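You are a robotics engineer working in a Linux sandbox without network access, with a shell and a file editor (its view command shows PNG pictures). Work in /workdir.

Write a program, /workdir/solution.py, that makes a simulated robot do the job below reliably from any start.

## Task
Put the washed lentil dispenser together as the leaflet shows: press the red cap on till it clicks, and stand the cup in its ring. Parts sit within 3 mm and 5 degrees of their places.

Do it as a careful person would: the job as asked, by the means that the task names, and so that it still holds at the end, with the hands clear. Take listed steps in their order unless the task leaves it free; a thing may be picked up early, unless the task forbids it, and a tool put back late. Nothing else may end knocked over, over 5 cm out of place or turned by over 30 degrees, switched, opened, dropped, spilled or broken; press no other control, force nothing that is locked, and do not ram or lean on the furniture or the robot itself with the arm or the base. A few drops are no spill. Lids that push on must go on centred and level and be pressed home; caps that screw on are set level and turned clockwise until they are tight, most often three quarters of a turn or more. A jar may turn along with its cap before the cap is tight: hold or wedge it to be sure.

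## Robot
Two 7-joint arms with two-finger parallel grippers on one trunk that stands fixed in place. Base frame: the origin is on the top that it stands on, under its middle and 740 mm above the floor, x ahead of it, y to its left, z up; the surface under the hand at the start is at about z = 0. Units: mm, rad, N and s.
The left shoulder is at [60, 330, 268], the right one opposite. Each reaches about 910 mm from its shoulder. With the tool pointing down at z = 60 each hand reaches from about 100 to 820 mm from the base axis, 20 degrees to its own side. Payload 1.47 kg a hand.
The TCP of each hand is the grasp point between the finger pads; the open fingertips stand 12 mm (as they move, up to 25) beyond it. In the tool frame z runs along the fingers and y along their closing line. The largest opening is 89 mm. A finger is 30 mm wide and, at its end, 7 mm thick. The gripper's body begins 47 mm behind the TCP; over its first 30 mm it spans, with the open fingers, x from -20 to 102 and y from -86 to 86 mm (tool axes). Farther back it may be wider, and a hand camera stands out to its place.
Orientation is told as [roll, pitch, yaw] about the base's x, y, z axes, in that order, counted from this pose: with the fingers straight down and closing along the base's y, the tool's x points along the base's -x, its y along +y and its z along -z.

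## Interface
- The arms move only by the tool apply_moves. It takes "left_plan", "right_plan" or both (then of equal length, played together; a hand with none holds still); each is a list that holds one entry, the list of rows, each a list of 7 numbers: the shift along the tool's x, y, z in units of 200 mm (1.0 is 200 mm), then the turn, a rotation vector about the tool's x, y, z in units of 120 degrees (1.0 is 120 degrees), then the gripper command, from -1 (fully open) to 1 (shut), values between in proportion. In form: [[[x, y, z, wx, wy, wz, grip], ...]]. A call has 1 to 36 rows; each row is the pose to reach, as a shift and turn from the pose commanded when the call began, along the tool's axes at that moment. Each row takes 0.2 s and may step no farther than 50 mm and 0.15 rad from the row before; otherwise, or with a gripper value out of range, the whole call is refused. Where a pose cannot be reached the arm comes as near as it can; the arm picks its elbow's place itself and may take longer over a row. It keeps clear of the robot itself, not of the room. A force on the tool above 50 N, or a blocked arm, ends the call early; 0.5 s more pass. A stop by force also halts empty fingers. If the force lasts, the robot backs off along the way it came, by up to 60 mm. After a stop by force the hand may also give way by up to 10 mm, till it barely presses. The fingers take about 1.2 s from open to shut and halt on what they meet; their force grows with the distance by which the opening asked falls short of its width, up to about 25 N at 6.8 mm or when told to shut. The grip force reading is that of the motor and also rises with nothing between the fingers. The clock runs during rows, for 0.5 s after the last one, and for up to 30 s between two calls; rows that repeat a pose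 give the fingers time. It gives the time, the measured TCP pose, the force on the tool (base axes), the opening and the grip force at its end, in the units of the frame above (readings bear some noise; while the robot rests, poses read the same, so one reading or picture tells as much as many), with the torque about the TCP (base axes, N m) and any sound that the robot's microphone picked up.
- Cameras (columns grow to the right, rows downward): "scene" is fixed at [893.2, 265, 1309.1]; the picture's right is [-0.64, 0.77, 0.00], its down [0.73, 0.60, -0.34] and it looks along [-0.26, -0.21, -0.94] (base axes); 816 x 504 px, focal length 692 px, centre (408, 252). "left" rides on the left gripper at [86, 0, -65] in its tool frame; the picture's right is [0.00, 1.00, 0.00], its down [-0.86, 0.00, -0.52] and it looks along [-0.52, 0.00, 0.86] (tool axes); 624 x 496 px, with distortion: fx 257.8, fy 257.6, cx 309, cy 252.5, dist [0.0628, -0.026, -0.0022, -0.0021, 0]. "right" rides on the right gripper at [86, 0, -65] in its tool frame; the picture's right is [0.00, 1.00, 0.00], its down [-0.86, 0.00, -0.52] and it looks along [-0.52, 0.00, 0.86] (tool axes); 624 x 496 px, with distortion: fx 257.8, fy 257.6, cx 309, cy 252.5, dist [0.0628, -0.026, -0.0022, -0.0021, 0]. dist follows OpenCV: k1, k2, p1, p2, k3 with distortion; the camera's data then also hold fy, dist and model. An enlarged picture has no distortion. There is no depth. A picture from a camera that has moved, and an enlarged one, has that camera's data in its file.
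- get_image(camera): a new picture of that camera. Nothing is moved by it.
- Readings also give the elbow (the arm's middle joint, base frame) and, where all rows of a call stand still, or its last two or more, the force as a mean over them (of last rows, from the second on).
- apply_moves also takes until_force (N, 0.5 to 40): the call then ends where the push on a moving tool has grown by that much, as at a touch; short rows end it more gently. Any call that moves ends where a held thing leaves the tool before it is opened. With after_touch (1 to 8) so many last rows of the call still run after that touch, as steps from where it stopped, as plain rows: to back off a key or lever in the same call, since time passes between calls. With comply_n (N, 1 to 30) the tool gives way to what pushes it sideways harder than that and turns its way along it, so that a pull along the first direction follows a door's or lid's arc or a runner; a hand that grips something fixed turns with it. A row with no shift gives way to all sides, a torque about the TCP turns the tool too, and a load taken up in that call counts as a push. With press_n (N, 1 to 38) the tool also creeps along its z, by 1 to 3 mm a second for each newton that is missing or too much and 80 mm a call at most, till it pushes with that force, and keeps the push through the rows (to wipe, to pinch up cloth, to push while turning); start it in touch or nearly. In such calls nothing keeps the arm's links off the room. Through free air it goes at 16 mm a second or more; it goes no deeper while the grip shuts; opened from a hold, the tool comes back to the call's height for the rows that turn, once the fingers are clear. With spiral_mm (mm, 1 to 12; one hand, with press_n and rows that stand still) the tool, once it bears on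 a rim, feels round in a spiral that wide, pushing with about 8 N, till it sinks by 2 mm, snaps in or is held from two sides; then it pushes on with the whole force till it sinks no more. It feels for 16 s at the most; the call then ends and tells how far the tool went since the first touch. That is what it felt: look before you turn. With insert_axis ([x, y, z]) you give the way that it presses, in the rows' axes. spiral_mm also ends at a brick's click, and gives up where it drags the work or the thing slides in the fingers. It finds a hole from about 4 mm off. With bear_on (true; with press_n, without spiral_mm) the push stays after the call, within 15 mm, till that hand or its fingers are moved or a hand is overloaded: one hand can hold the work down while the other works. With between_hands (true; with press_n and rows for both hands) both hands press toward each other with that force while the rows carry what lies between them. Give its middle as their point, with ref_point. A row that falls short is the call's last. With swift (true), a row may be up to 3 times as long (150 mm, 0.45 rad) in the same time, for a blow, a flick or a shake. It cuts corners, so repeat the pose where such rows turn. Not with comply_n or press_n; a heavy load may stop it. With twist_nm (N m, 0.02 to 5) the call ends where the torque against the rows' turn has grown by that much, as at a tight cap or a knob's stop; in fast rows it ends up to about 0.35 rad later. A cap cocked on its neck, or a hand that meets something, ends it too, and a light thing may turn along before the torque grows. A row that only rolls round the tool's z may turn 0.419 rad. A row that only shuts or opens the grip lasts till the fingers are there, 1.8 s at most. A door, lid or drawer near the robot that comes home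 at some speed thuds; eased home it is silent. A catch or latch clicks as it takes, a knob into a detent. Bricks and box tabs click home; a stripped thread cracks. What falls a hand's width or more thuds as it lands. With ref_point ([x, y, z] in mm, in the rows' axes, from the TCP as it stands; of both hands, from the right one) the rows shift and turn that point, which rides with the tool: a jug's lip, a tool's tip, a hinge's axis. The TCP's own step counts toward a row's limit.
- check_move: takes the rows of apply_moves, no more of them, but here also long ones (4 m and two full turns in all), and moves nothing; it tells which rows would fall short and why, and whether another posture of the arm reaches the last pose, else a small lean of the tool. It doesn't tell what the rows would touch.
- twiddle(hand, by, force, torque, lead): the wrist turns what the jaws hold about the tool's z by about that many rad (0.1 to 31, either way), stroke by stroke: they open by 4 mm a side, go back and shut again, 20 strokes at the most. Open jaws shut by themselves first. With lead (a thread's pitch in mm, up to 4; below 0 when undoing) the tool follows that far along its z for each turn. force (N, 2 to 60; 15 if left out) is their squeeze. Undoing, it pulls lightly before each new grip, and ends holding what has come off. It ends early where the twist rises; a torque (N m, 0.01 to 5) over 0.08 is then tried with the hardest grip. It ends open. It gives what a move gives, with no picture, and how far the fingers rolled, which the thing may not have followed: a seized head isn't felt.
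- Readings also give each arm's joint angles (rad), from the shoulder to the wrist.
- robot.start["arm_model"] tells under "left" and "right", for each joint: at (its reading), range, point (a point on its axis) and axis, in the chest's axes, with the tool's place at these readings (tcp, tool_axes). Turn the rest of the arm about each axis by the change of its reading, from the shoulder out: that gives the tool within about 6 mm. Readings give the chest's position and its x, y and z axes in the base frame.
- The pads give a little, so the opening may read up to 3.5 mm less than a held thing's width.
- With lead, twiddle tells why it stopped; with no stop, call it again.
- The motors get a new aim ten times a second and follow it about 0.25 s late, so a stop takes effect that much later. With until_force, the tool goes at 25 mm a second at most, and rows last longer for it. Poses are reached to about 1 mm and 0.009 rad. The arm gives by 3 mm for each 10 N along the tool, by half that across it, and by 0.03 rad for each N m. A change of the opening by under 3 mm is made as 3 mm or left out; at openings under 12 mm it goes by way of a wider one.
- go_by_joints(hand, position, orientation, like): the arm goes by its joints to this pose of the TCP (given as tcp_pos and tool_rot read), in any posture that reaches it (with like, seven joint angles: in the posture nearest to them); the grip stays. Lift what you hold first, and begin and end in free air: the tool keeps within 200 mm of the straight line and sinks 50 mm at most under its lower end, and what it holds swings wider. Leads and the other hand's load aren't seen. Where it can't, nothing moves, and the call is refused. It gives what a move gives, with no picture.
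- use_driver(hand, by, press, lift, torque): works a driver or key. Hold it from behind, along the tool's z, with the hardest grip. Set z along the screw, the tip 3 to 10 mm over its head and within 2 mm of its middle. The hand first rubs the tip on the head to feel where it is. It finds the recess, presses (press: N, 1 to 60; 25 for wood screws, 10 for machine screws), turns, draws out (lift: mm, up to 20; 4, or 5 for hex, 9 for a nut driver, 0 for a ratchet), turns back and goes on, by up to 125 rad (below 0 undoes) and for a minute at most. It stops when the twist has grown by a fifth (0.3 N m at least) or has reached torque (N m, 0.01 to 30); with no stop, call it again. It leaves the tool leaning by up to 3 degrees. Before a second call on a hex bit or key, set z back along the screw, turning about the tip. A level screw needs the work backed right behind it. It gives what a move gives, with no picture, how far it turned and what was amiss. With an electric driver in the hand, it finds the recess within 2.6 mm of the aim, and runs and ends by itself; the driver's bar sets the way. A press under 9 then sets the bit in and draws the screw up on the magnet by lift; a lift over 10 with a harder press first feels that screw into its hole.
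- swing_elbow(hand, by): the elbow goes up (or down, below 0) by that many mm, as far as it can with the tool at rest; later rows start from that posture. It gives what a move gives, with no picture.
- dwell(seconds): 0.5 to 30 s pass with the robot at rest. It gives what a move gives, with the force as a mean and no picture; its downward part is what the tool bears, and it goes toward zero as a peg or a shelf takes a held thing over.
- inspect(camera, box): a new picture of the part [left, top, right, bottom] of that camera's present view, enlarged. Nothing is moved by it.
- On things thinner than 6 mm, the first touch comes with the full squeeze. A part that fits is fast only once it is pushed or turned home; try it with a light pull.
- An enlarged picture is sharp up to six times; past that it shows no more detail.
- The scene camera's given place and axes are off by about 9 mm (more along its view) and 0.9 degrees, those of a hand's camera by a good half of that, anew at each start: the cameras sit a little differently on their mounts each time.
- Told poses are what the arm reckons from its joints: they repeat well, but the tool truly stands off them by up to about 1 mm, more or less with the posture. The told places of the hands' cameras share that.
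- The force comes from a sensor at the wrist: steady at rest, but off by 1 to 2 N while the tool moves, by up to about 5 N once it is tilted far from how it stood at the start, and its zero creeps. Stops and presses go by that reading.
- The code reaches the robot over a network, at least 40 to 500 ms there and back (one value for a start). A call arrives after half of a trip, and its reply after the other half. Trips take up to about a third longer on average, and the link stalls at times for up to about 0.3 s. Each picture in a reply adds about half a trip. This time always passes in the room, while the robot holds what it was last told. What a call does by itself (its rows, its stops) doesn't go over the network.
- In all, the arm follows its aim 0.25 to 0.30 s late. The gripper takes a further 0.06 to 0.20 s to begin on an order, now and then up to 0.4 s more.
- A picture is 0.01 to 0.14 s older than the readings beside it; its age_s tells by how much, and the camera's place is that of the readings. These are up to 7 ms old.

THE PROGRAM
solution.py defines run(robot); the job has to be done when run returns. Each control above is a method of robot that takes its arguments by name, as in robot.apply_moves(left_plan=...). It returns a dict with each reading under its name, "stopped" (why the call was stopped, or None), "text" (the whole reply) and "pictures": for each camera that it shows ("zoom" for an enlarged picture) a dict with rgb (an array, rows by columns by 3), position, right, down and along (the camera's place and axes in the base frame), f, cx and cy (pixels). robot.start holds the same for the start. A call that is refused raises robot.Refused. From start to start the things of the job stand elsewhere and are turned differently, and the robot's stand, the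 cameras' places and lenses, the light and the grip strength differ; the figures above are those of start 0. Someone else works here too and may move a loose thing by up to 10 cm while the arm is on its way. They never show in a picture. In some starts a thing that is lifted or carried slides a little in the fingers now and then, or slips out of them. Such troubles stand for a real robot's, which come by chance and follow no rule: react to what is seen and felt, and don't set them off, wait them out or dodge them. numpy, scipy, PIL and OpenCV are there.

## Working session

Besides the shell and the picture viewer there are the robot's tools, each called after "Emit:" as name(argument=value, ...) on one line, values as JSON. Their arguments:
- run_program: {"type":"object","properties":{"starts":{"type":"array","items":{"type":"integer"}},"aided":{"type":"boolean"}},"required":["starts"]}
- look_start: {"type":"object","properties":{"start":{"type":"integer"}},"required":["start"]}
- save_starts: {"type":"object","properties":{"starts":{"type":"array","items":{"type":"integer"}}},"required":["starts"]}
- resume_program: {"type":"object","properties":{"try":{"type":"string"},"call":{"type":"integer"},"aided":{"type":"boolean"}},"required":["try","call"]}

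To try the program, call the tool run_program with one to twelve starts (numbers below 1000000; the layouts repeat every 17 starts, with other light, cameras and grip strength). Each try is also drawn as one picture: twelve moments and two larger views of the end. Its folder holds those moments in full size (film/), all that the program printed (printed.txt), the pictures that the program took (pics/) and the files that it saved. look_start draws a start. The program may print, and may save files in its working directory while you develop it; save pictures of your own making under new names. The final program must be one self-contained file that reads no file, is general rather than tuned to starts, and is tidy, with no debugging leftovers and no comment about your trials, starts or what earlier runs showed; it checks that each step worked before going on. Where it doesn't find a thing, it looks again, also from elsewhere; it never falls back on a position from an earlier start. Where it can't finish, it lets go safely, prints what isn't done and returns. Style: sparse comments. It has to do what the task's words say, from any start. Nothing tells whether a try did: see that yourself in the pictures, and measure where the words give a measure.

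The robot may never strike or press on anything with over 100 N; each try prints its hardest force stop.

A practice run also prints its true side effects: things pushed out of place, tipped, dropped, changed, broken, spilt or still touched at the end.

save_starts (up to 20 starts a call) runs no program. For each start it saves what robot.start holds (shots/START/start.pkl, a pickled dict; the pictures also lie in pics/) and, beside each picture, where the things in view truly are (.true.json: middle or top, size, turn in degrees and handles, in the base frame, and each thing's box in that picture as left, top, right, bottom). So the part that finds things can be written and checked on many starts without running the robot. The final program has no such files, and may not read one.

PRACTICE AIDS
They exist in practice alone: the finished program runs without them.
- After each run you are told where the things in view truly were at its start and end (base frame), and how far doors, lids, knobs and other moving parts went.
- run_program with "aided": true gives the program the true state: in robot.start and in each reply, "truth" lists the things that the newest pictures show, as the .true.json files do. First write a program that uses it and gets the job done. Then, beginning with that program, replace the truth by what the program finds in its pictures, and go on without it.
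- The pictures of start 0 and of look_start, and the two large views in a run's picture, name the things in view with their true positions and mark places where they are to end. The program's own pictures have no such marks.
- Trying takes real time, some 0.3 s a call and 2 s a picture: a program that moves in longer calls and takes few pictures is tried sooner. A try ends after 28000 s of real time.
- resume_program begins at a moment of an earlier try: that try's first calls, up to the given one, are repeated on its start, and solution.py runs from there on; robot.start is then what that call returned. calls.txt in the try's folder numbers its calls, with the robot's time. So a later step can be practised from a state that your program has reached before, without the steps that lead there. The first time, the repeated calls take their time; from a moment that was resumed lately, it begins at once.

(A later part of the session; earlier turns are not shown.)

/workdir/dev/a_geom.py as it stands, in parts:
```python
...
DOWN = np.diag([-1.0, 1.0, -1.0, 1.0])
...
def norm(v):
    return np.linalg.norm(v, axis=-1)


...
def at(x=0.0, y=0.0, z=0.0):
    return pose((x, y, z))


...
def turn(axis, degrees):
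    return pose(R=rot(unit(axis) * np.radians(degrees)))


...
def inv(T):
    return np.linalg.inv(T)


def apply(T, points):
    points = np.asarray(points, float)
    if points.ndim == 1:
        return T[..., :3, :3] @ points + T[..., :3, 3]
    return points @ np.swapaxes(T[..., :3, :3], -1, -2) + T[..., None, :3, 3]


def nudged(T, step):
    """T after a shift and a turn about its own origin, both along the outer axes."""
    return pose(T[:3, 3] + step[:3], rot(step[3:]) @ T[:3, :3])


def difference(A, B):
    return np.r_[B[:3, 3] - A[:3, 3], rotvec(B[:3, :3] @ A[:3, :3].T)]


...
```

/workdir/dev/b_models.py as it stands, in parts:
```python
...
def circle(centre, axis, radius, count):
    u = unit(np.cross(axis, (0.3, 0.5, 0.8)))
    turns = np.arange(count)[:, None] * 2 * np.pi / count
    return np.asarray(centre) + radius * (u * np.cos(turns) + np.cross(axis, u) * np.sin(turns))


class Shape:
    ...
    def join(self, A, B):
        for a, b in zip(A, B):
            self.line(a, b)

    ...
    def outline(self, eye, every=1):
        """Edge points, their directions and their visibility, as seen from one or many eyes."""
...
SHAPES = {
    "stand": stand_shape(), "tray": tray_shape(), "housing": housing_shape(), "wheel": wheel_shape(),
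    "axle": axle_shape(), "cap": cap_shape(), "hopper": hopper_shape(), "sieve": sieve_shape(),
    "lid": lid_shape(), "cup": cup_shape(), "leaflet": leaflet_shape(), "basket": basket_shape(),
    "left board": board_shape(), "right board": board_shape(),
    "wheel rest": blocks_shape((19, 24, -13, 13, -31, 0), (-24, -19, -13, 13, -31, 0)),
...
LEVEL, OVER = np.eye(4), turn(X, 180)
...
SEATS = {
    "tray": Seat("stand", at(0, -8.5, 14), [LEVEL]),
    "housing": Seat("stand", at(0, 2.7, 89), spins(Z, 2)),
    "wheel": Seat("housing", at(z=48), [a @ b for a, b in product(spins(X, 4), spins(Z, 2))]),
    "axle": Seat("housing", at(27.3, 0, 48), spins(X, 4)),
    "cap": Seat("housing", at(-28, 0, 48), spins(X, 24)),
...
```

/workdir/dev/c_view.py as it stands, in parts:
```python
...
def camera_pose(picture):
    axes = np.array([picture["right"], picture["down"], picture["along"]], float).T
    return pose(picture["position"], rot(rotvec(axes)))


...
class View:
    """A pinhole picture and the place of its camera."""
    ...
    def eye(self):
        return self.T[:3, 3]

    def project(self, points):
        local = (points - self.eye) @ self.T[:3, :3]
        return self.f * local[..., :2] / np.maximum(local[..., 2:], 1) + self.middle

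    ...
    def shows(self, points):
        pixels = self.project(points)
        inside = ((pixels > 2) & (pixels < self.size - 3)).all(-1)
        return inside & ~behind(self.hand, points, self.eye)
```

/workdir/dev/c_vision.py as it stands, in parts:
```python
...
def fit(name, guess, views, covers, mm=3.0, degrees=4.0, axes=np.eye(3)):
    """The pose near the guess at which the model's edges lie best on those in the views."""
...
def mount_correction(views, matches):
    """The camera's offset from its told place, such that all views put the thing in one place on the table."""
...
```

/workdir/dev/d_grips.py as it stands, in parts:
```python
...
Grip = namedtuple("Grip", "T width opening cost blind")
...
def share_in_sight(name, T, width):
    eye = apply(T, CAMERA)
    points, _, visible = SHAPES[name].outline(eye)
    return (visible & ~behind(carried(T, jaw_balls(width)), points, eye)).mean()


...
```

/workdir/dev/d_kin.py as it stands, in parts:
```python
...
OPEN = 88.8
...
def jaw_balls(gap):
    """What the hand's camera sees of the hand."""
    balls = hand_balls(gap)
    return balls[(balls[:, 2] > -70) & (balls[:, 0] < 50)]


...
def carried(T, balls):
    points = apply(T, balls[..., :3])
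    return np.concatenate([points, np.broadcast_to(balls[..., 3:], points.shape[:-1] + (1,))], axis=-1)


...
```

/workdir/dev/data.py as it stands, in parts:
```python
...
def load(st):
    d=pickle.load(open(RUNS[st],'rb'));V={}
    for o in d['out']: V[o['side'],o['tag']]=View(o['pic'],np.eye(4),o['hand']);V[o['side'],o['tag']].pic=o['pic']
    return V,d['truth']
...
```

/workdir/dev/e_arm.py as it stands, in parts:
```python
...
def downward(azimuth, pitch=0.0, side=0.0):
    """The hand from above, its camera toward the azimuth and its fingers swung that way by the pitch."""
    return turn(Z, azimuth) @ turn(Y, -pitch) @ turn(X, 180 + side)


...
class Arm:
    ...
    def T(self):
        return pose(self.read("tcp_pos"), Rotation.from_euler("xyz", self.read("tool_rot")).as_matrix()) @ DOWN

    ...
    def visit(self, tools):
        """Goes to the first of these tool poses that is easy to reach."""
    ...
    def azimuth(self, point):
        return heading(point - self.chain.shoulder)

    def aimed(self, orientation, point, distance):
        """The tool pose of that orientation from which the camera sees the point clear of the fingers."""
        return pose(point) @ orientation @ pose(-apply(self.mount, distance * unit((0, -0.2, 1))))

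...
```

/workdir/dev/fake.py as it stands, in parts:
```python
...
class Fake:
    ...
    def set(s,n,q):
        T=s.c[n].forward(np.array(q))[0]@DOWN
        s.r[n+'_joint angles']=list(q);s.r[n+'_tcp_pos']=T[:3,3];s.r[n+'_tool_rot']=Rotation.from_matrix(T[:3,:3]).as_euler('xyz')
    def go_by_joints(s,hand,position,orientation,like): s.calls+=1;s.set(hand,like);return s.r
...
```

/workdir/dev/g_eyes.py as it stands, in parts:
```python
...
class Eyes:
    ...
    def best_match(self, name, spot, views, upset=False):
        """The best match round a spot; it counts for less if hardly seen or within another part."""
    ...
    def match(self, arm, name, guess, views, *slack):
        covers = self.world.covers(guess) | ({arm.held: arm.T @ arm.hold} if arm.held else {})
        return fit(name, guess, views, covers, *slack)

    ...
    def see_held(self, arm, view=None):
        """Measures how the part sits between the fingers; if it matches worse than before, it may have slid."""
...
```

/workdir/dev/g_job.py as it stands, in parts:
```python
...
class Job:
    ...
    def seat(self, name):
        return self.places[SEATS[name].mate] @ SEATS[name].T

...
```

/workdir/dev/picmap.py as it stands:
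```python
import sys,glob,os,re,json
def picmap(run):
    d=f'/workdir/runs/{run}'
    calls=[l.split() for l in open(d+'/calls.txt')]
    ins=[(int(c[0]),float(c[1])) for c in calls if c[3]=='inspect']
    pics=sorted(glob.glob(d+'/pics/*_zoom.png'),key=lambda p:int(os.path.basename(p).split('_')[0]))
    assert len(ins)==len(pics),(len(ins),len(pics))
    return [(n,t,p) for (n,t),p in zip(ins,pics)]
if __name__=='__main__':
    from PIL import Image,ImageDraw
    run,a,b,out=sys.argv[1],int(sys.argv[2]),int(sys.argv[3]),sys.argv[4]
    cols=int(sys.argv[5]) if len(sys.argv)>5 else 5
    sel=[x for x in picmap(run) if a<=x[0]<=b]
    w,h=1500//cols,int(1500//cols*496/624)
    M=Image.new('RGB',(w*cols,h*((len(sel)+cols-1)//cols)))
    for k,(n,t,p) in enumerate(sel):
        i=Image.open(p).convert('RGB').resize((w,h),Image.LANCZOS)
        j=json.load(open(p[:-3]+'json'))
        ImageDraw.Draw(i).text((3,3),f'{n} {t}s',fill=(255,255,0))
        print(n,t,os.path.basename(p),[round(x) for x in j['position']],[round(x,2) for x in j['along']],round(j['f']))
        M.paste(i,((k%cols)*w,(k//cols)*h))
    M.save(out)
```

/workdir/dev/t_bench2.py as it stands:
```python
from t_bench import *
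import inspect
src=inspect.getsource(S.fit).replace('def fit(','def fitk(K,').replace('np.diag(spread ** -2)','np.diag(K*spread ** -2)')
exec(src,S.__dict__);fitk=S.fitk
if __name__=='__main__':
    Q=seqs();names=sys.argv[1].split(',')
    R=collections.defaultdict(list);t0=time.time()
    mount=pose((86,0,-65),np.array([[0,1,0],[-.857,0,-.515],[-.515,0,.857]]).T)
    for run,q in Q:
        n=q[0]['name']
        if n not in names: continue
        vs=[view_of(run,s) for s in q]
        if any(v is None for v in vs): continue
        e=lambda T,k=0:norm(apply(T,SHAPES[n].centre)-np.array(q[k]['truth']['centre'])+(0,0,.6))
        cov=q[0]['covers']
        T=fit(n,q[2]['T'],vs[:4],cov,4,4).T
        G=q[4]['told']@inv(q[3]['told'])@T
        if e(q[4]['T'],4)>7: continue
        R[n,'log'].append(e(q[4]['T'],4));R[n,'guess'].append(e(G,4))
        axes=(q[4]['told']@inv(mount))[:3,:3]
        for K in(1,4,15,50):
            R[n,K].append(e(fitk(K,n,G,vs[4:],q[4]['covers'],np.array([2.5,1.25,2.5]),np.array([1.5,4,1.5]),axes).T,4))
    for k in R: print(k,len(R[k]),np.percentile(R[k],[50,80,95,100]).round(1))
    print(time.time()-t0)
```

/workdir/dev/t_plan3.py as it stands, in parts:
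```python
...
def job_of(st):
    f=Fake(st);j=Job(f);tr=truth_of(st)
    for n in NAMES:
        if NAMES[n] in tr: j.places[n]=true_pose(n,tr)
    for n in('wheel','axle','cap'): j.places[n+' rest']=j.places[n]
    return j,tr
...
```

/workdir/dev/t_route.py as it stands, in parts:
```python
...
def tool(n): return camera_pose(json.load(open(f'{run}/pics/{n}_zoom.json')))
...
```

```bash
cd /workdir/dev; cp /workdir/solution.py final_v2.txt; for f in t_plan3.py t_plan.py t_plan2.py t_leaf.py t_cup.py t_route.py t_vis.py x_probe.py x_exp.py build.py chk.py; do [ -f $f ] && { echo "== $f"; cat $f | cut -c1-230 | head -50; }; done
```

```text
== t_plan3.py
from t_plan import *
S.log=lambda *a:None
def job_of(st):
    f=Fake(st);j=Job(f);tr=truth_of(st)
    for n in NAMES:
        if NAMES[n] in tr: j.places[n]=true_pose(n,tr)
    for n in('wheel','axle','cap'): j.places[n+' rest']=j.places[n]
    return j,tr
if __name__=='__main__':
  only=sys.argv[1].split(',')
  for st in map(int,sys.argv[2:]):
    j,tr=job_of(st);out=[];t=time.time()
    for n in SEATS:
        if n in only or only==['all']:
            try:
                p=j.plan(n);fits=j.fits(n)
                out.append('%s %.1f%s%s fit %.1f %s'%(n,p.cost,p.take.arm.side[0],' VIA' if p.down else '',cheapest(fits).cost,sorted({w.offsets[0][:2] for w in fits}) if n in('tray','cup') else ''))
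            except Setback as e: out.append(str(e).upper())
        j.places[n]=j.seat(n);j.fitted.append(n)
    print(st,'yaw',tr['dispenser stand']['yaw'],' | '.join(out),'%.0fs'%(time.time()-t),flush=True)
== t_plan.py
from fake import *
import time
NAMES={'stand':'dispenser stand','tray':'drip tray','housing':'wheel housing','wheel':'paddle wheel','axle':'knob axle','cap':'axle cap','hopper':'lentil hopper','sieve':'stone sieve','lid':'hopper lid','cup':'portion cup','leafle
def true_pose(n,truth):
    t=truth[NAMES[n]];yaw=t['yaw']+{'wheel':90,'cap':-90}.get(n,0)
    c=np.array(t['centre']);
    if 'board' in n: c[2]=4.5
    return pose(c)@turn(Z,yaw)@pose(-SHAPES[n].centre)
def setup(st):
    f=Fake(st);link=Link(f);w=World();arms=[Arm(link,w,s) for s in('right','left')];arms[0].other,arms[1].other=arms[::-1]
    tr=truth_of(st)
    for n in NAMES:
        if NAMES[n] in tr: w.places[n]=true_pose(n,tr)
    for n in('wheel','axle','cap'): w.places[n+' rest']=w.places[n]
    return f,w,arms,tr
if __name__=='__main__':
  t=time.time();G=all_grips();print({n:len(g) for n,g in G.items()},time.time()-t)
  for st in map(int,sys.argv[1:]):
    f,w,arms,tr=setup(st);out=[];t=time.time()
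    for n in SEATS:
        seat=w.places[SEATS[n].mate]@SEATS[n].T;best=[]
        for arm in arms:
            takes=ways_to_take(arm,n,[w.places[n]],G[n]) if n in w.places else []
            gs=list({id(x.grip):x.grip for x in takes}.values())
            fits=ways_to_fit(arm,n,seat,gs)
            if n=='cap':
                b=ways_to_push(arm.other,w.places['axle']@at(22));fits=[x._replace(cost=with_backing(x,b)[0]) for x in fits]
            best+=[(a.cost+b.cost,arm.side[0],angle(-a.tools[0][:3,2],Z),angle(-b.tools[0][:3,2],Z)) for a in takes for b in fits if a.grip is b.grip]
        out.append('%s %.1f%s %d/%d'%(n[:3],*min(best)) if best and min(best)[0]<99 else n.upper()+' NONE')
        w.places[n]=seat;w.fitted.append(n)
    print(st,'yaw',tr['dispenser stand']['yaw'],' | '.join(out),'%.0fs'%(time.time()-t))
== t_plan2.py
from t_plan import *
G=all_grips();n=sys.argv[1]
for st in map(int,sys.argv[2:]):
    f,w,arms,tr=setup(st)
    for m in SEATS:
        seat=w.places[SEATS[m].mate]@SEATS[m].T
        if m==n: break
        w.places[m]=seat;w.fitted.append(m)
    print(st,tr.get(NAMES[n],{}).get('centre'),tr.get(NAMES[n],{}).get('yaw'),'stand',tr['dispenser stand']['centre'],tr['dispenser stand']['yaw'])
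    if n not in w.places: continue
    for arm in arms:
        takes=ways_to_take(arm,n,[w.places[n]],G[n]);fits=ways_to_fit(arm,n,seat,G[n])
        d=lambda ws:sorted({(G[n].index(x.grip) if 0 else [id(g) for g in G[n]].index(id(x.grip))) for x in ws})[:24]
        print('  ',arm.side,'take',d(takes),'fit',d(fits))
for k,g in enumerate(G[n][:24]): print(k,g.T[:3,3],g.T[:3,2],g.T[:3,0],g.cost)
== t_leaf.py
from t_plan3 import *
def resumed(run,state):
    st=int(run.split('start')[1]);j,tr=job_of(st%17);d=pickle.load(open(f'/workdir/runs/{run}/state{state:04d}.pkl','rb'))
    true=j.places['leaflet'];j.places.clear();j.places.update(d['places']);j.fitted+=d['fitted'];return j,true
def rooms(j,way):
    a=way.arm;b=a.chain.shoulder_balls(way.postures);l=a.chain.link_balls(way.postures);o=set(SHAPES)-{'leaflet'}
    return np.array([j.world.room(b[:,k:k+1],o) for k in range(3)]+[j.world.room(l[:,k:k+1],o) for k in range(2)]).T
if __name__=='__main__':
    j,true=resumed('038_start44',529);print(difference(true,j.places['leaflet']))
    p=j.plan('cup');print(p.cost,p.down is None,p.take.tools[2][:3,3]);print(p.take.postures.round(2));print(rooms(j,p.take))
    a=p.take.arm;print(apply(inv(j.places['leaflet']),a.chain.shoulder_balls(p.take.postures[2])[:,:3]),apply(inv(j.places['leaflet']),a.chain.shoulder))
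== t_cup.py
from t_plan import *
import glob,collections
from PIL import Image
def loadall(f):
    fh=open(f,'rb');o=[]
    while 1:
        try:o.append(pickle.load(fh))
        except Exception: return o
def err(n,T,t):
    return (apply(T,SHAPES[n].centre)-t['centre'])@T[:3,:3]
_idx={}
def view_of(run,s):
    if run not in _idx:
        _idx[run]=[(f,json.load(open(f))) for f in sorted(glob.glob(run+'/pics/*_zoom.json'))]
    for f,j in _idx[run]:
        if abs(j['f']-s['f'])<.06 and norm(np.array(j['position'])-s['told'][:3,3])<.1 and abs(j['cx']-s['mid'][0])<.06:
            j=dict(j,rgb=np.array(Image.open(f[:-4]+'png')));v=View(j,inv(s['told'])@s['cam'],s['hand']);return v
if __name__=='__main__':
  R=collections.defaultdict(list)
  for run in sorted(sum((glob.glob('/workdir/runs/%s_*'%b) for b in sys.argv[1:]),[])):
    try: ss=loadall(run+'/sees.pkl')
    except OSError: continue
    ss=[s for s in ss if s['name']=='cup' and s['truth'] and s['q']>.3]
    for k,s in enumerate(ss):
        if s['truth']['tilt']>2: continue
        e=err('cup',s['T'],s['truth'])
        if abs(e).max()>6: continue
        if s['held']: key='held first' if not ss[k-1]['held'] else 'held last' if k+1==len(ss) or not ss[k+1]['held'] else 'held mid'
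        elif k+1<len(ss) and ss[k+1]['held']: key='pre 0'
        elif k+2<len(ss) and ss[k+2]['held']: key='pre 35'
        elif k+1==len(ss): key='confirm'
        else: key='far'
        R[key].append(e)
  for k in R: e=np.array(R[k]);print(k,len(e),'mean',e.mean(0),'sd',e.std(0),'max',abs(e).max(0))
== t_route.py
from t_plan import *
run='/workdir/runs/035_start18'
f,w,arms,tr=setup(1)
d=pickle.load(open(run+'/state0714.pkl','rb'));w.places.clear();w.places.update(d['places']);w.fitted+=d['fitted']
R,L=arms
def tool(n): return camera_pose(json.load(open(f'{run}/pics/{n}_zoom.json')))
sees=[]
fh=open(run+'/sees.pkl','rb')
while 1:
    try: sees.append(pickle.load(fh))
    except EOFError: break
for s in sees:
    if s['n'] in(738,742): print(s['n'],s['name'],s['held'],s['T'][:3,3],(s['told']@inv(L.mount))[:3])
A,B=[[s for s in sees if s['n']==n][0] for n in(738,742)]
TA,TB=A['told']@inv(L.mount),B['told']@inv(L.mount)
w.places.pop('lid');L.held='lid';L.hold=inv(TA)@A['T'];f.r['left_finger_gap']=23.5;L.link.reading['left_finger_gap']=23.5
f.set('right',R.home);L.link.reading.update(f.r)
qa=L.chain.follow(L.chain.postures(TA[None])[0],TA)[0];qb=L.chain.follow(L.chain.postures(TB[None])[0],TB)[0]
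print(qa,qb,sep='\n')
for i in range(3):
    qs=np.linspace(qa[i],qb[i],15);T=L.chain.forward(qs)[0]
    print(np.c_[(T@L.hold)[:,:3,3],L.room(qs)].T.round())
print({n:w.places[n][:3,3] for n in('hopper','sieve')})
== t_vis.py
from t_plan import *
def sight(name,grip,mount):
    eye=(grip.T@mount)[:3,3];P,_,ok=SHAPES[name].outline(eye)
    b=hand_balls(grip.width);b=carried(grip.T,b[b[:,2]>-60]);tb=b[:,:3]-eye;edge=np.sqrt(np.maximum(norm(tb)**2-(b[:,3]+1.2)**2,0))
    behind=((unit(P-eye)@tb.T>edge)&(norm(P-eye)[:,None]>edge)).any(-1)
    L=apply(inv(grip.T@mount),P);inside=(np.abs(L[:,0]/L[:,2])<1.1)&(np.abs(L[:,1]/L[:,2])<.9)&(L[:,2]>0)
    return (ok&~behind&inside).mean()
if __name__=='__main__':
  G=all_grips();f,w,arms,tr=setup(10);m=arms[0].mount
  for n,gs in G.items(): print(n,np.percentile([sight(n,g,m) for g in gs],[0,10,25,50,100]))
  V={id(g):sight('cup',g,m) for g in G['cup']}
  for st in range(17):
    f,w,arms,tr=setup(st)
    for n in list(SEATS)[:-1]: w.places[n]=w.places[SEATS[n].mate]@SEATS[n].T;w.fitted.append(n)
    seat=w.places['stand']@SEATS['cup'].T;out=[]
    for arm in arms:
        fits=ways_to_fit(arm,'cup',seat,G['cup'])
        for good in(0,1):
            x=cheapest(y for y in fits if (V[id(y.grip)]>.25)==good and (good or 1))
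            k=len({id(y.grip) for y in fits if (V[id(y.grip)]>.25)==good})
            out.append('%s%d n%d '%(arm.side[0],good,k)+('%.1f w%d l%d v%.2f'%(x.cost,x.grip.width,angle(-x.tools[0][:3,2],Z),V[id(x.grip)]) if x else ''))
    print(st,tr['dispenser stand']['centre'][:2],tr['dispenser stand']['yaw'],' | '.join(out),flush=True)
== x_probe.py


def run(robot):
    job = Job(robot)
    arm = job.arms[1]
    arm.park()
    for k, d in ((0, 0.05), (0, -0.1), (0, 0.2), (0, -0.4), (0, -0.3), (0, 0.7), (6, 0.5), (6, -1), (6, 2)):
        t, p = arm.link.reading["clock"], arm.T[:3, 3]
        arm.go(arm.q + d * np.eye(7)[k])
        print(k, d, round(norm(arm.T[:3, 3] - p)), round(arm.link.reading["clock"] - t, 1), end="; ")
== x_exp.py

def run(robot):
    job=Job(robot)
    for a in job.arms: a.opening=a.gap
    job.places.pop('cap');axis=job.seat('cap')[:3,0]
    def tr():
        r=job.link.call('get_image',camera='scene');r=job.link.call('get_image',camera=arm.side)
        c={t['name']:np.array(t['centre']) for t in r['truth']}
        print([(n,(c[n]-c['wheel housing'])@axis) for n in('axle cap','knob axle') if n in c and 'wheel housing' in c],[t['tilt'] for t in r['truth'] if t['name']=='wheel housing'])
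    l,r=job.arms[1],job.arms[0]
    r.move(pose(axis*15)@r.T,5)
    for a in job.arms: a.move(at(z=40)@a.T,10);a.rise()
    job.fitted.remove('axle')
    way=cheapest(job.fits('axle'));arm=way.arm;arm.other.park()
    job.grasp('axle',arm,way.grip,aligned('axle',job.places['axle'],job.seat('axle')@way.part),way.postures[-1])
    tr();F=arm.force;T0=arm.T
    for k in range(6):
        arm.nudge([axis*2]*3);print('%.1f %.1f'%((arm.T-T0)[:3,3]@axis,(arm.force-F)@axis))
    tr()
== build.py
import sys,os
D='/workdir/dev/'
mods=['a_geom','b_models','c_view','c_vision','d_kin','d_grips','e_arm','f_plan','g_eyes','g_job']+sys.argv[1:]
open('/workdir/solution.py','w').write(''.join(open(D+m+'.py').read() for m in mods if os.path.exists(D+m+'.py')))
== chk.py
"""usage: chk.py < lines 'start sx sy syaw | name x y z yaw | ...'"""
import sys,numpy as np
SEAT={'tray':((0,-8.6,25),360),'housing':((0,2.7,129),180),'wheel':((0,2.7,137),90),'axle':((5.1,2.7,136.5),90),'hopper':((0,2.7,205),180),'sieve':((0,2.7,244),180),'lid':((0,2.7,263),90),'cup':((0,-22,43),360),'cap':((-37,2.7,136
for line in sys.stdin:
    if not line.strip(): continue
    head,*parts=line.split('|');st,sx,sy,syaw=map(float,head.split());a=np.radians(syaw)
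    R=np.array([[np.cos(a),np.sin(a),0],[-np.sin(a),np.cos(a),0],[0,0,1]]);out=[];worst=0
    for n,p in zip(SEAT,parts):
        if not p.strip(): out.append(n+' -');continue
        x,y,z,yaw=map(float,p.split());c,per=SEAT[n]
        d=np.linalg.norm(R@(x-sx,y-sy,z)-c);t=(yaw-syaw+per/2)%per-per/2 if per else 0;worst=max(worst,d)
        out.append('%s %.1f/%d'%(n,d,abs(t)))
    print(int(st),'worst %.1f'%worst,' '.join(out))
```

```bash
cd /workdir/dev; cat fake.py | cut -c1-260; cat > t_view.py <<'E'
from t_plan3 import *
for st in (16,13):
  j,tr=job_of(st)
  for n in SEATS:
    if n!='cup': j.places[n]=j.seat(n);j.fitted.append(n)
  for a in j.arms: a.link.reading[a.side+'_joint angles']=a.home;a.travel=lambda q:None
  def ok(arm,c,side,distances):
    try: arm.visit([arm.aimed(downward(azimuth, pitch, side * arm.outward), c, distance) for azimuth in (0, arm.azimuth(c)) for distance in distances for pitch in (31, 38, 15)]);return 1
    except NoWay: return 0
  for dist in((290,350,410),(520,450)):
    print(st,dist,j.places['stand'][:2,3])
    for x in range(300,780,60):
        row=[]
        for y in range(-600,601,60):
            c=np.array([x,y,20.]);arm=min(j.arms,key=lambda a:norm(c-a.chain.shoulder))
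            row.append(' -+.'[ok(arm,c,-17,dist)+2*ok(arm,c,17,dist)].replace(' ','X'))
        print(x,' '.join(row))
E
time python t_view.py
```

```text
import pickle,json,numpy as np,sys
sys.path.insert(0,'/workdir')
import solution as S
from solution import *
np.set_printoptions(suppress=True,precision=2,linewidth=170)
def truth_of(st):
    th={}
    for c in('scene','left','right'):
        for t in json.load(open(f'/workdir/shots/{st}/pics/000_{c}.true.json'))['things']: th[t['name']]=t
    return th
class Fake:
    class Refused(Exception): pass
    def __init__(s,st):
        s.start=pickle.load(open(f'/workdir/shots/{st}/start.pkl','rb'));s.start['truth']=list(truth_of(st).values())
        s.r=dict(s.start);chest=pose(s.r['chest position'],np.array(s.r['chest axes']).T)
        s.c={n:Chain(s.r['arm_model'][n],chest) for n in('left','right')};s.calls=0
    def set(s,n,q):
        T=s.c[n].forward(np.array(q))[0]@DOWN
        s.r[n+'_joint angles']=list(q);s.r[n+'_tcp_pos']=T[:3,3];s.r[n+'_tool_rot']=Rotation.from_matrix(T[:3,:3]).as_euler('xyz')
    def go_by_joints(s,hand,position,orientation,like): s.calls+=1;s.set(hand,like);return s.r
    def dwell(s,seconds): return s.r
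    def inspect(s,camera,box): return {**s.r,'pictures':{'zoom':s.start['pictures'][camera]}}
if __name__=='__main__':
    import os;os.chdir('/tmp')
    for st in map(int,sys.argv[1:]): f=Fake(st);S.run(f);print('calls',f.calls)
16 (290, 350, 410) [464.  12.]
300 . . . . . . . . . . . . . . . . . + + + +
360 . . . . . . . . . . . . . . . . + + + + +
420 . . . . . . . . . . . . . . . . . + + + +
480 . . . . . . . . . . . . . . . . . + + + +
540 . . . . . . . . . . . . . . . . . . + + +
600 . . . . . . . . . . . . . . . . . . + + +
660 . . . . . . . . . . . . . . . . . . . + +
720 . . . . . . . . . . . . . . . . . . . . +
16 (520, 450) [464.  12.]
300 . . . . . . . . . . . . . . . . + . + + +
360 . . . . . . . . . . . . . . . . + + + + +
420 . . . . . . . . . . . . . . . . . + + + +
480 . . . . . . . . . . . . . . . . . + + + +
540 . . . . . . . . . . . . . . . . . + + + +
600 . . . . . . . . . . . . . . . . . . + + +
660 . . . . . . . . . . . . . . . . . . + + +
720 . . . . . . . . . . . . . . . . . . . + +
13 (290, 350, 410) [439.  47.]
300 . . . . . . . . . . . . . . . . . + + + +
360 . . . . . . . . . . . . . . . . + + + + +
420 . . . . . . . . . . . . . . . . . + + + +
480 . . . . . . . . . . . . . . . . . + + + +
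540 . . . . . . . . . . . . . . . . . . + + +
600 . . . . . . . . . . . . . . . . . . + + +
660 . . . . . . . . . . . . . . . . . . . + +
720 . . . . . . . . . . . . . . . . . . . . +
13 (520, 450) [439.  47.]
300 . . . . . . . . . . . . . . . . + . + + +
360 . . . . . . . . . . . . . . . . + + + + +
420 . . . . . . . . . . . . . . . . . + + + +
480 . . . . . . . . . . . . . . . . . + + + +
540 . . . . . . . . . . . . . . . . . + + + +
600 . . . . . . . . . . . . . . . . . . + + +
660 . . . . . . . . . . . . . . . . . . + + +
720 . . . . . . . . . . . . . . . . . . . + +
real	1m4.850s
user	1m0.263s
sys	0m4.497s
```

```bash
cd /workdir/dev; cat > t_132.py <<'E'
from t_plan3 import *
from picmap import picmap
from PIL import Image
run='052_start132';PM=picmap(run);byn={n:p for n,t,p in PM}
def pic(p): j=json.load(open(p[:-3]+'json'));j['rgb']=np.array(Image.open(p).convert('RGB'));return j
j,tr=job_of(13);mount=j.arms[1].mount
def V(n,cor,gap=OPEN):
    d=pic(byn[n]);T=camera_pose(d)@inv(mount);v=View(d,cor,carried(T,jaw_balls(gap)));v.tool=T;return v
stand=at(439,47)@turn(Z,-160)
views=[V(n,np.eye(4)) for n,t,p in PM[16:20]]
for mm, degrees in ((11, 2), (4, 1), (2.5, 0.7), (1.5, 0.5)):
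    matches = [fit("stand", stand, [view], {}, mm, degrees) for view in views]
    cor, stand = mount_correction(views, matches)
    for view in views: view.T = view.told @ cor
def overlay(v,n,T,col,im=None):
    im=np.ascontiguousarray((v.rgb[...,::-1]*255).astype(np.uint8)) if im is None else im
    P,D,ok=SHAPES[n].outline(apply(inv(T),v.eye));P=apply(T,P)
    for u in v.project(P[ok&v.shows(P)]): cv2.circle(im,tuple(int(q) for q in u*8),12,col,-1,cv2.LINE_AA,3)
    return im
def d6(A,B):
    d=difference(A,B);return np.r_[d[:3],np.degrees(d[3:])].round(1)
if __name__=='__main__':
  print(d6(np.eye(4),cor),[round(m.quality,2) for m in matches])
  vs=[V(n,cor,22.5) for n in (650,653,656,662)]
  m=best_match('cup',np.array([505,205,35.]),vs[:3],{});print(m.quality,m.T[:3,3]);m=fit('cup',m.T,vs,{},4,4);print(m.quality,m.T[:3,3])
  arm=j.arms[1];arm.held='cup';hold0=inv(vs[-1].tool)@m.T;print('grip',inv(hold0)[:3].round(2),share_in_sight('cup',inv(hold0),4.5))
  j.places['stand']=stand
  for n in SEATS: j.places[n]=j.seat(n)
  j.places.pop('cup')
  arm.hold=arm.settled_hold=hold0;arm.clarity=1;arm.pinch=Grip(inv(hold0),4.5,22,0,False);arm.link.reading['left_finger_gap']=4
  ims=[]
  for n in (667,681,693,698,701,706,711):
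    v=V(n,cor,4);T=v.tool@DOWN;arm.link.reading['left_tcp_pos']=T[:3,3];arm.link.reading['left_tool_rot']=Rotation.from_matrix(T[:3,:3]).as_euler('xyz')
    arm.look=lambda p:v
    try: j.eyes.see_held(arm,v if n>=698 else None);e=''
    except Setback as s: e=s
    mm=j.eyes.match(arm,'cup',arm.T@arm.hold,[v],.3,.3)
    print(n,d6(hold0,arm.hold),'q %.2f seen %.2f'%(arm.clarity,mm.seen),e,d6(LEVEL,inv(j.seat('cup'))@arm.T@arm.hold))
    ims.append(overlay(v,'cup',arm.T@arm.hold,(0,255,255),overlay(v,'cup',arm.T@hold0,(255,0,255))))
  cv2.imwrite('/tmp/m.png',np.vstack([np.hstack(ims[:3]),np.hstack(ims[3:5]+ims[6:])]))
E
python t_132.py
```

```text
[4.3 0.4 0.9 0.4 0.2 0.2] [np.float64(0.65), np.float64(0.63), np.float64(0.68), np.float64(0.74)]
0.6776566940965923 [474.08 226.94   8.94]
0.6712163479523322 [474.67 226.16   9.31]
grip [[ -0.    -1.     0.    -1.66]
 [ -0.9    0.     0.43 -75.52]
 [ -0.43  -0.    -0.9   58.49]] 0.3343108504398827
667 [-1.4 -0.2 -0.5 -0.4 -0.5  0.4] q 0.70 seen 0.24  [ -94.7 -160.2  131.     1.1   -0.3 -159.4]
681 [ 2.9  0.2  1.9 -0.9 -0.4  0.7] q 0.58 seen 0.27  [-75.3 -39.6 125.2  -0.2   1.2   0.4]
693 [ 3.2  0.3  1.7 -1.  -0.2  0.7] q 0.58 seen 0.27  [-74.1 -53.2 130.4  -2.1   0.3   1.7]
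698 [ 3.1  0.2  1.8 -0.9 -0.2  0.9] q 0.55 seen 0.28  [-72.2 -51.   13.1  -1.6   0.1   2. ]
701 [ 3.4  0.2  1.  -1.  -0.2  0.8] q 0.47 seen 0.28  [  3.6 -17.1  14.8  -1.7   0.2   1.6]
706 [ 3.3  0.3  0.8 -1.  -0.4  0.7] q 0.50 seen 0.27  [  3.1 -16.1  16.1  -2.9   0.2   2.2]
711 [ 3.4  0.3  1.1 -1.  -0.2  0.9] q 0.49 seen 0.28  [  3.2 -16.1  13.7  -0.6   0.1   2.1]
```

View /tmp/m.png

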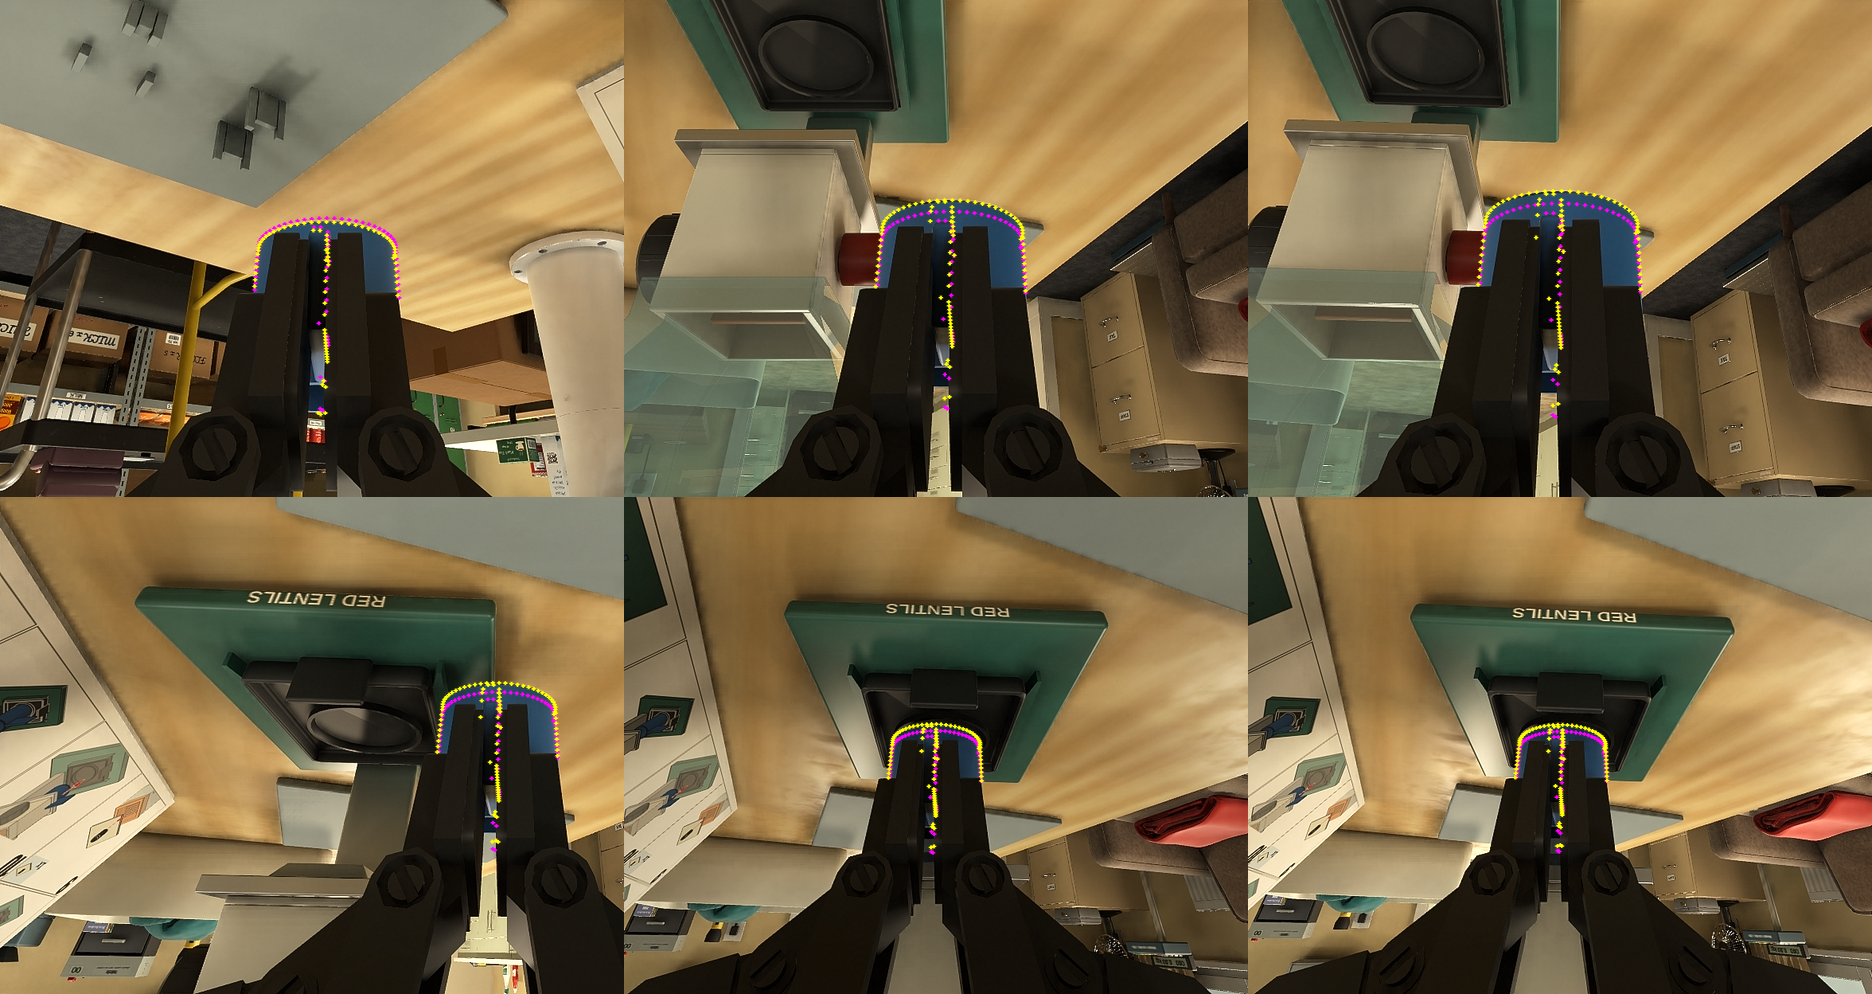

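```bash
cd /workdir/dev; cat > t_132b.py <<'E'
from t_132 import *
vs=[V(n,cor,22.5) for n in (650,653,656,662)]
m=best_match('cup',np.array([505,205,35.]),vs[:3],{});m=fit('cup',m.T,vs,{},4,4);hold0=inv(vs[-1].tool)@m.T
hold0=nudged(hold0,np.r_[-1.4,-.2,-.5,np.radians([-.4,-.5,.4])])
mm, degrees = np.array([[5, 2.5, 5], [3, 8, 3]]);ims=[]
for n in (681,693):
  v=V(n,cor,4)
  for x, z in ((0, 0), (0, 10), (-10, 4), (10, 4)):
    for swing in (0, -20, 20):
        m=fit('cup',v.tool @ at(x, 0, z) @ turn(Y, swing) @ hold0,[v],{},mm,degrees,v.tool[:3,:3])
        print(n,x,z,swing,'q %.2f seen %.2f'%(m.quality,m.seen),d6(hold0,inv(v.tool)@m.T))
E
python t_132b.py; head -40 t_bench5.py | cut -c1-220; echo; head -30 t_bench.py | cut -c1-220; grep -h "^[0-9]* slides" /workdir/runs/0[45]*/log.txt | wc -l
```

```text
681 0 0 0 q 0.53 seen 0.31 [ 4.4  0.4  2.4 -1.1  0.1 -0.4]
681 0 0 -20 q 0.77 seen 0.16 [-26.4  -2.3 -21.1   1.2 -18.9   0.9]
681 0 0 20 q 0.22 seen 0.31 [31.5 -0.5 16.   1.  28.2 -1.3]
681 0 10 0 q 0.59 seen 0.24 [ 4.1  0.4  5.1 -0.2  4.4 -0.2]
681 0 10 -20 q 0.67 seen 0.19 [-25.   -2.5  -8.9   0.7 -23.2   1.7]
681 0 10 20 q 0.21 seen 0.32 [29.6 -0.1 17.8  0.6 24.8 -0.8]
681 -10 4 0 q 0.43 seen 0.17 [-11.    2.3   7.2  -1.7   6.   -0.8]
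681 -10 4 -20 q 0.78 seen 0.13 [-36.5  -2.5 -16.5   1.2 -19.5   0.7]
681 -10 4 20 q 0.44 seen 0.32 [15.9 -0.2  5.7  0.6 28.7 -1.8]
681 10 4 0 q 0.60 seen 0.27 [ 4.9  0.4  1.9 -0.6  0.5  0.6]
681 10 4 -20 q 0.64 seen 0.21 [-13.9  -2.2 -14.9   0.7 -18.9   1.8]
681 10 4 20 q 0.18 seen 0.46 [41.2 -0.8 10.1  0.5 16.7  2.5]
693 0 0 0 q 0.55 seen 0.30 [ 4.6  0.5  2.1 -1.1  0.2 -0.8]
693 0 0 -20 q 0.62 seen 0.09 [-25.1  -2.  -18.9   0.7 -24.1   0.5]
693 0 0 20 q 0.25 seen 0.27 [25.8  0.4 14.   0.  23.5 -0.6]
693 0 10 0 q 0.62 seen 0.25 [ 4.6  0.3  3.9  0.2  3.9 -0.7]
693 0 10 -20 q 0.78 seen 0.17 [-25.8  -2.5  -8.7   0.7 -19.4   1.7]
693 0 10 20 q 0.20 seen 0.42 [34.4 -0.6 16.2  0.7 16.5  0.9]
693 -10 4 0 q 0.52 seen 0.16 [-11.6   2.3   5.6  -2.2  -0.1  -0.8]
693 -10 4 -20 q 0.81 seen 0.11 [-36.8  -2.4 -17.2   1.1 -17.9   0.7]
693 -10 4 20 q 0.24 seen 0.28 [24.2 -0.5 16.   1.2 20.7 -1.5]
693 10 4 0 q 0.66 seen 0.25 [ 4.8  0.5  1.8 -0.   0.3 -0. ]
693 10 4 -20 q 0.66 seen 0.20 [-16.   -2.2 -15.8   0.7 -20.6   1.7]
693 10 4 20 q 0.18 seen 0.44 [37.4 -0.4 13.9  0.6 20.8  0.9]
from t_bench2 import *
R=collections.defaultdict(list);t0=time.time()
mount=pose((86,0,-65),np.array([[0,1,0],[-.857,0,-.515],[-.515,0,.857]]).T)
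for run in sorted(glob.glob('/workdir/runs/03[789]_*')):
    ss=loadall(run+'/sees.pkl');base=None
    for i,s in enumerate(ss[:-1]):
        n=s['name']
        if not s['held'] or not s['truth'] or n not in sys.argv[1].split(','): continue
        if ss[i+1]['n']!=s['n']: base=s;continue
        if base is None or base['name']!=n or s['q']<.25: continue
        v=view_of(run,s)
        if v is None: continue
        c=np.array(s['truth']['centre'])-(0,0,.6);e=lambda T:norm(apply(T,SHAPES[n].centre)-c)
        G=s['told']@inv(base['told'])@base['T'];axes=(s['told']@inv(mount))[:3,:3]
        slid=e(G)>3.5
        R[n,slid,'guess'].append(e(G))
        mm,dg=np.array([[5,2.5,5],[3,8,3]])
        for K,sh in((1,.3),(4,.3),(1,.15),(16,.3)):
            R[n,slid,K,sh].append(e(fitk(K,n,G,[v],s['covers'],sh*mm,sh*dg,axes).T))
for k in R: print(k,len(R[k]),np.percentile(R[k],[50,80,95,100]).round(1))
print(time.time()-t0)

from t_case import *
def seqs():
    out=[]
    for run in sorted(glob.glob('/workdir/runs/03[789]_*')):
        ss=loadall(run+'/sees.pkl')
        for k in range(len(ss)-4):
            q=ss[k:k+5]
            if all(s['name']==q[0]['name'] and s['truth'] for s in q) and [s['held'] for s in q]==[False]*4+[True] and norm(np.array(q[0]['truth']['centre'])-q[3]['truth']['centre'])<1.5:
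                out.append((run,q))
    return out
if __name__=='__main__':
    Q=seqs();print(len(Q));names=sys.argv[1].split(',')
    R=collections.defaultdict(list);t0=time.time()
    for run,q in Q:
        n=q[0]['name']
        if n not in names: continue
        vs=[view_of(run,s) for s in q[:4]]
        if any(v is None for v in vs): continue
        c=np.array(q[0]['truth']['centre'])-(0,0,.6)
        e=lambda T:norm(apply(T,SHAPES[n].centre)-c)
        for i in(0,1,2,3): R[n,'log%d'%i].append(e(q[i]['T']))
        cov=q[0]['covers']
        T=q[0]['T']
        for i in(1,2):
            T=fit(n,T,vs[:i+1],cov,4,4).T;R[n,'multi%d'%i].append(e(T))
        R[n,'last tight'].append(e(fit(n,T,vs[3:],cov,.7,.7).T))
        R[n,'multi3'].append(e(fit(n,T,vs,cov,2,2).T))
    for k in R: print(k,len(R[k]),np.percentile(R[k],[50,80,95,100]).round(1))
    print(time.time()-t0)
443
```

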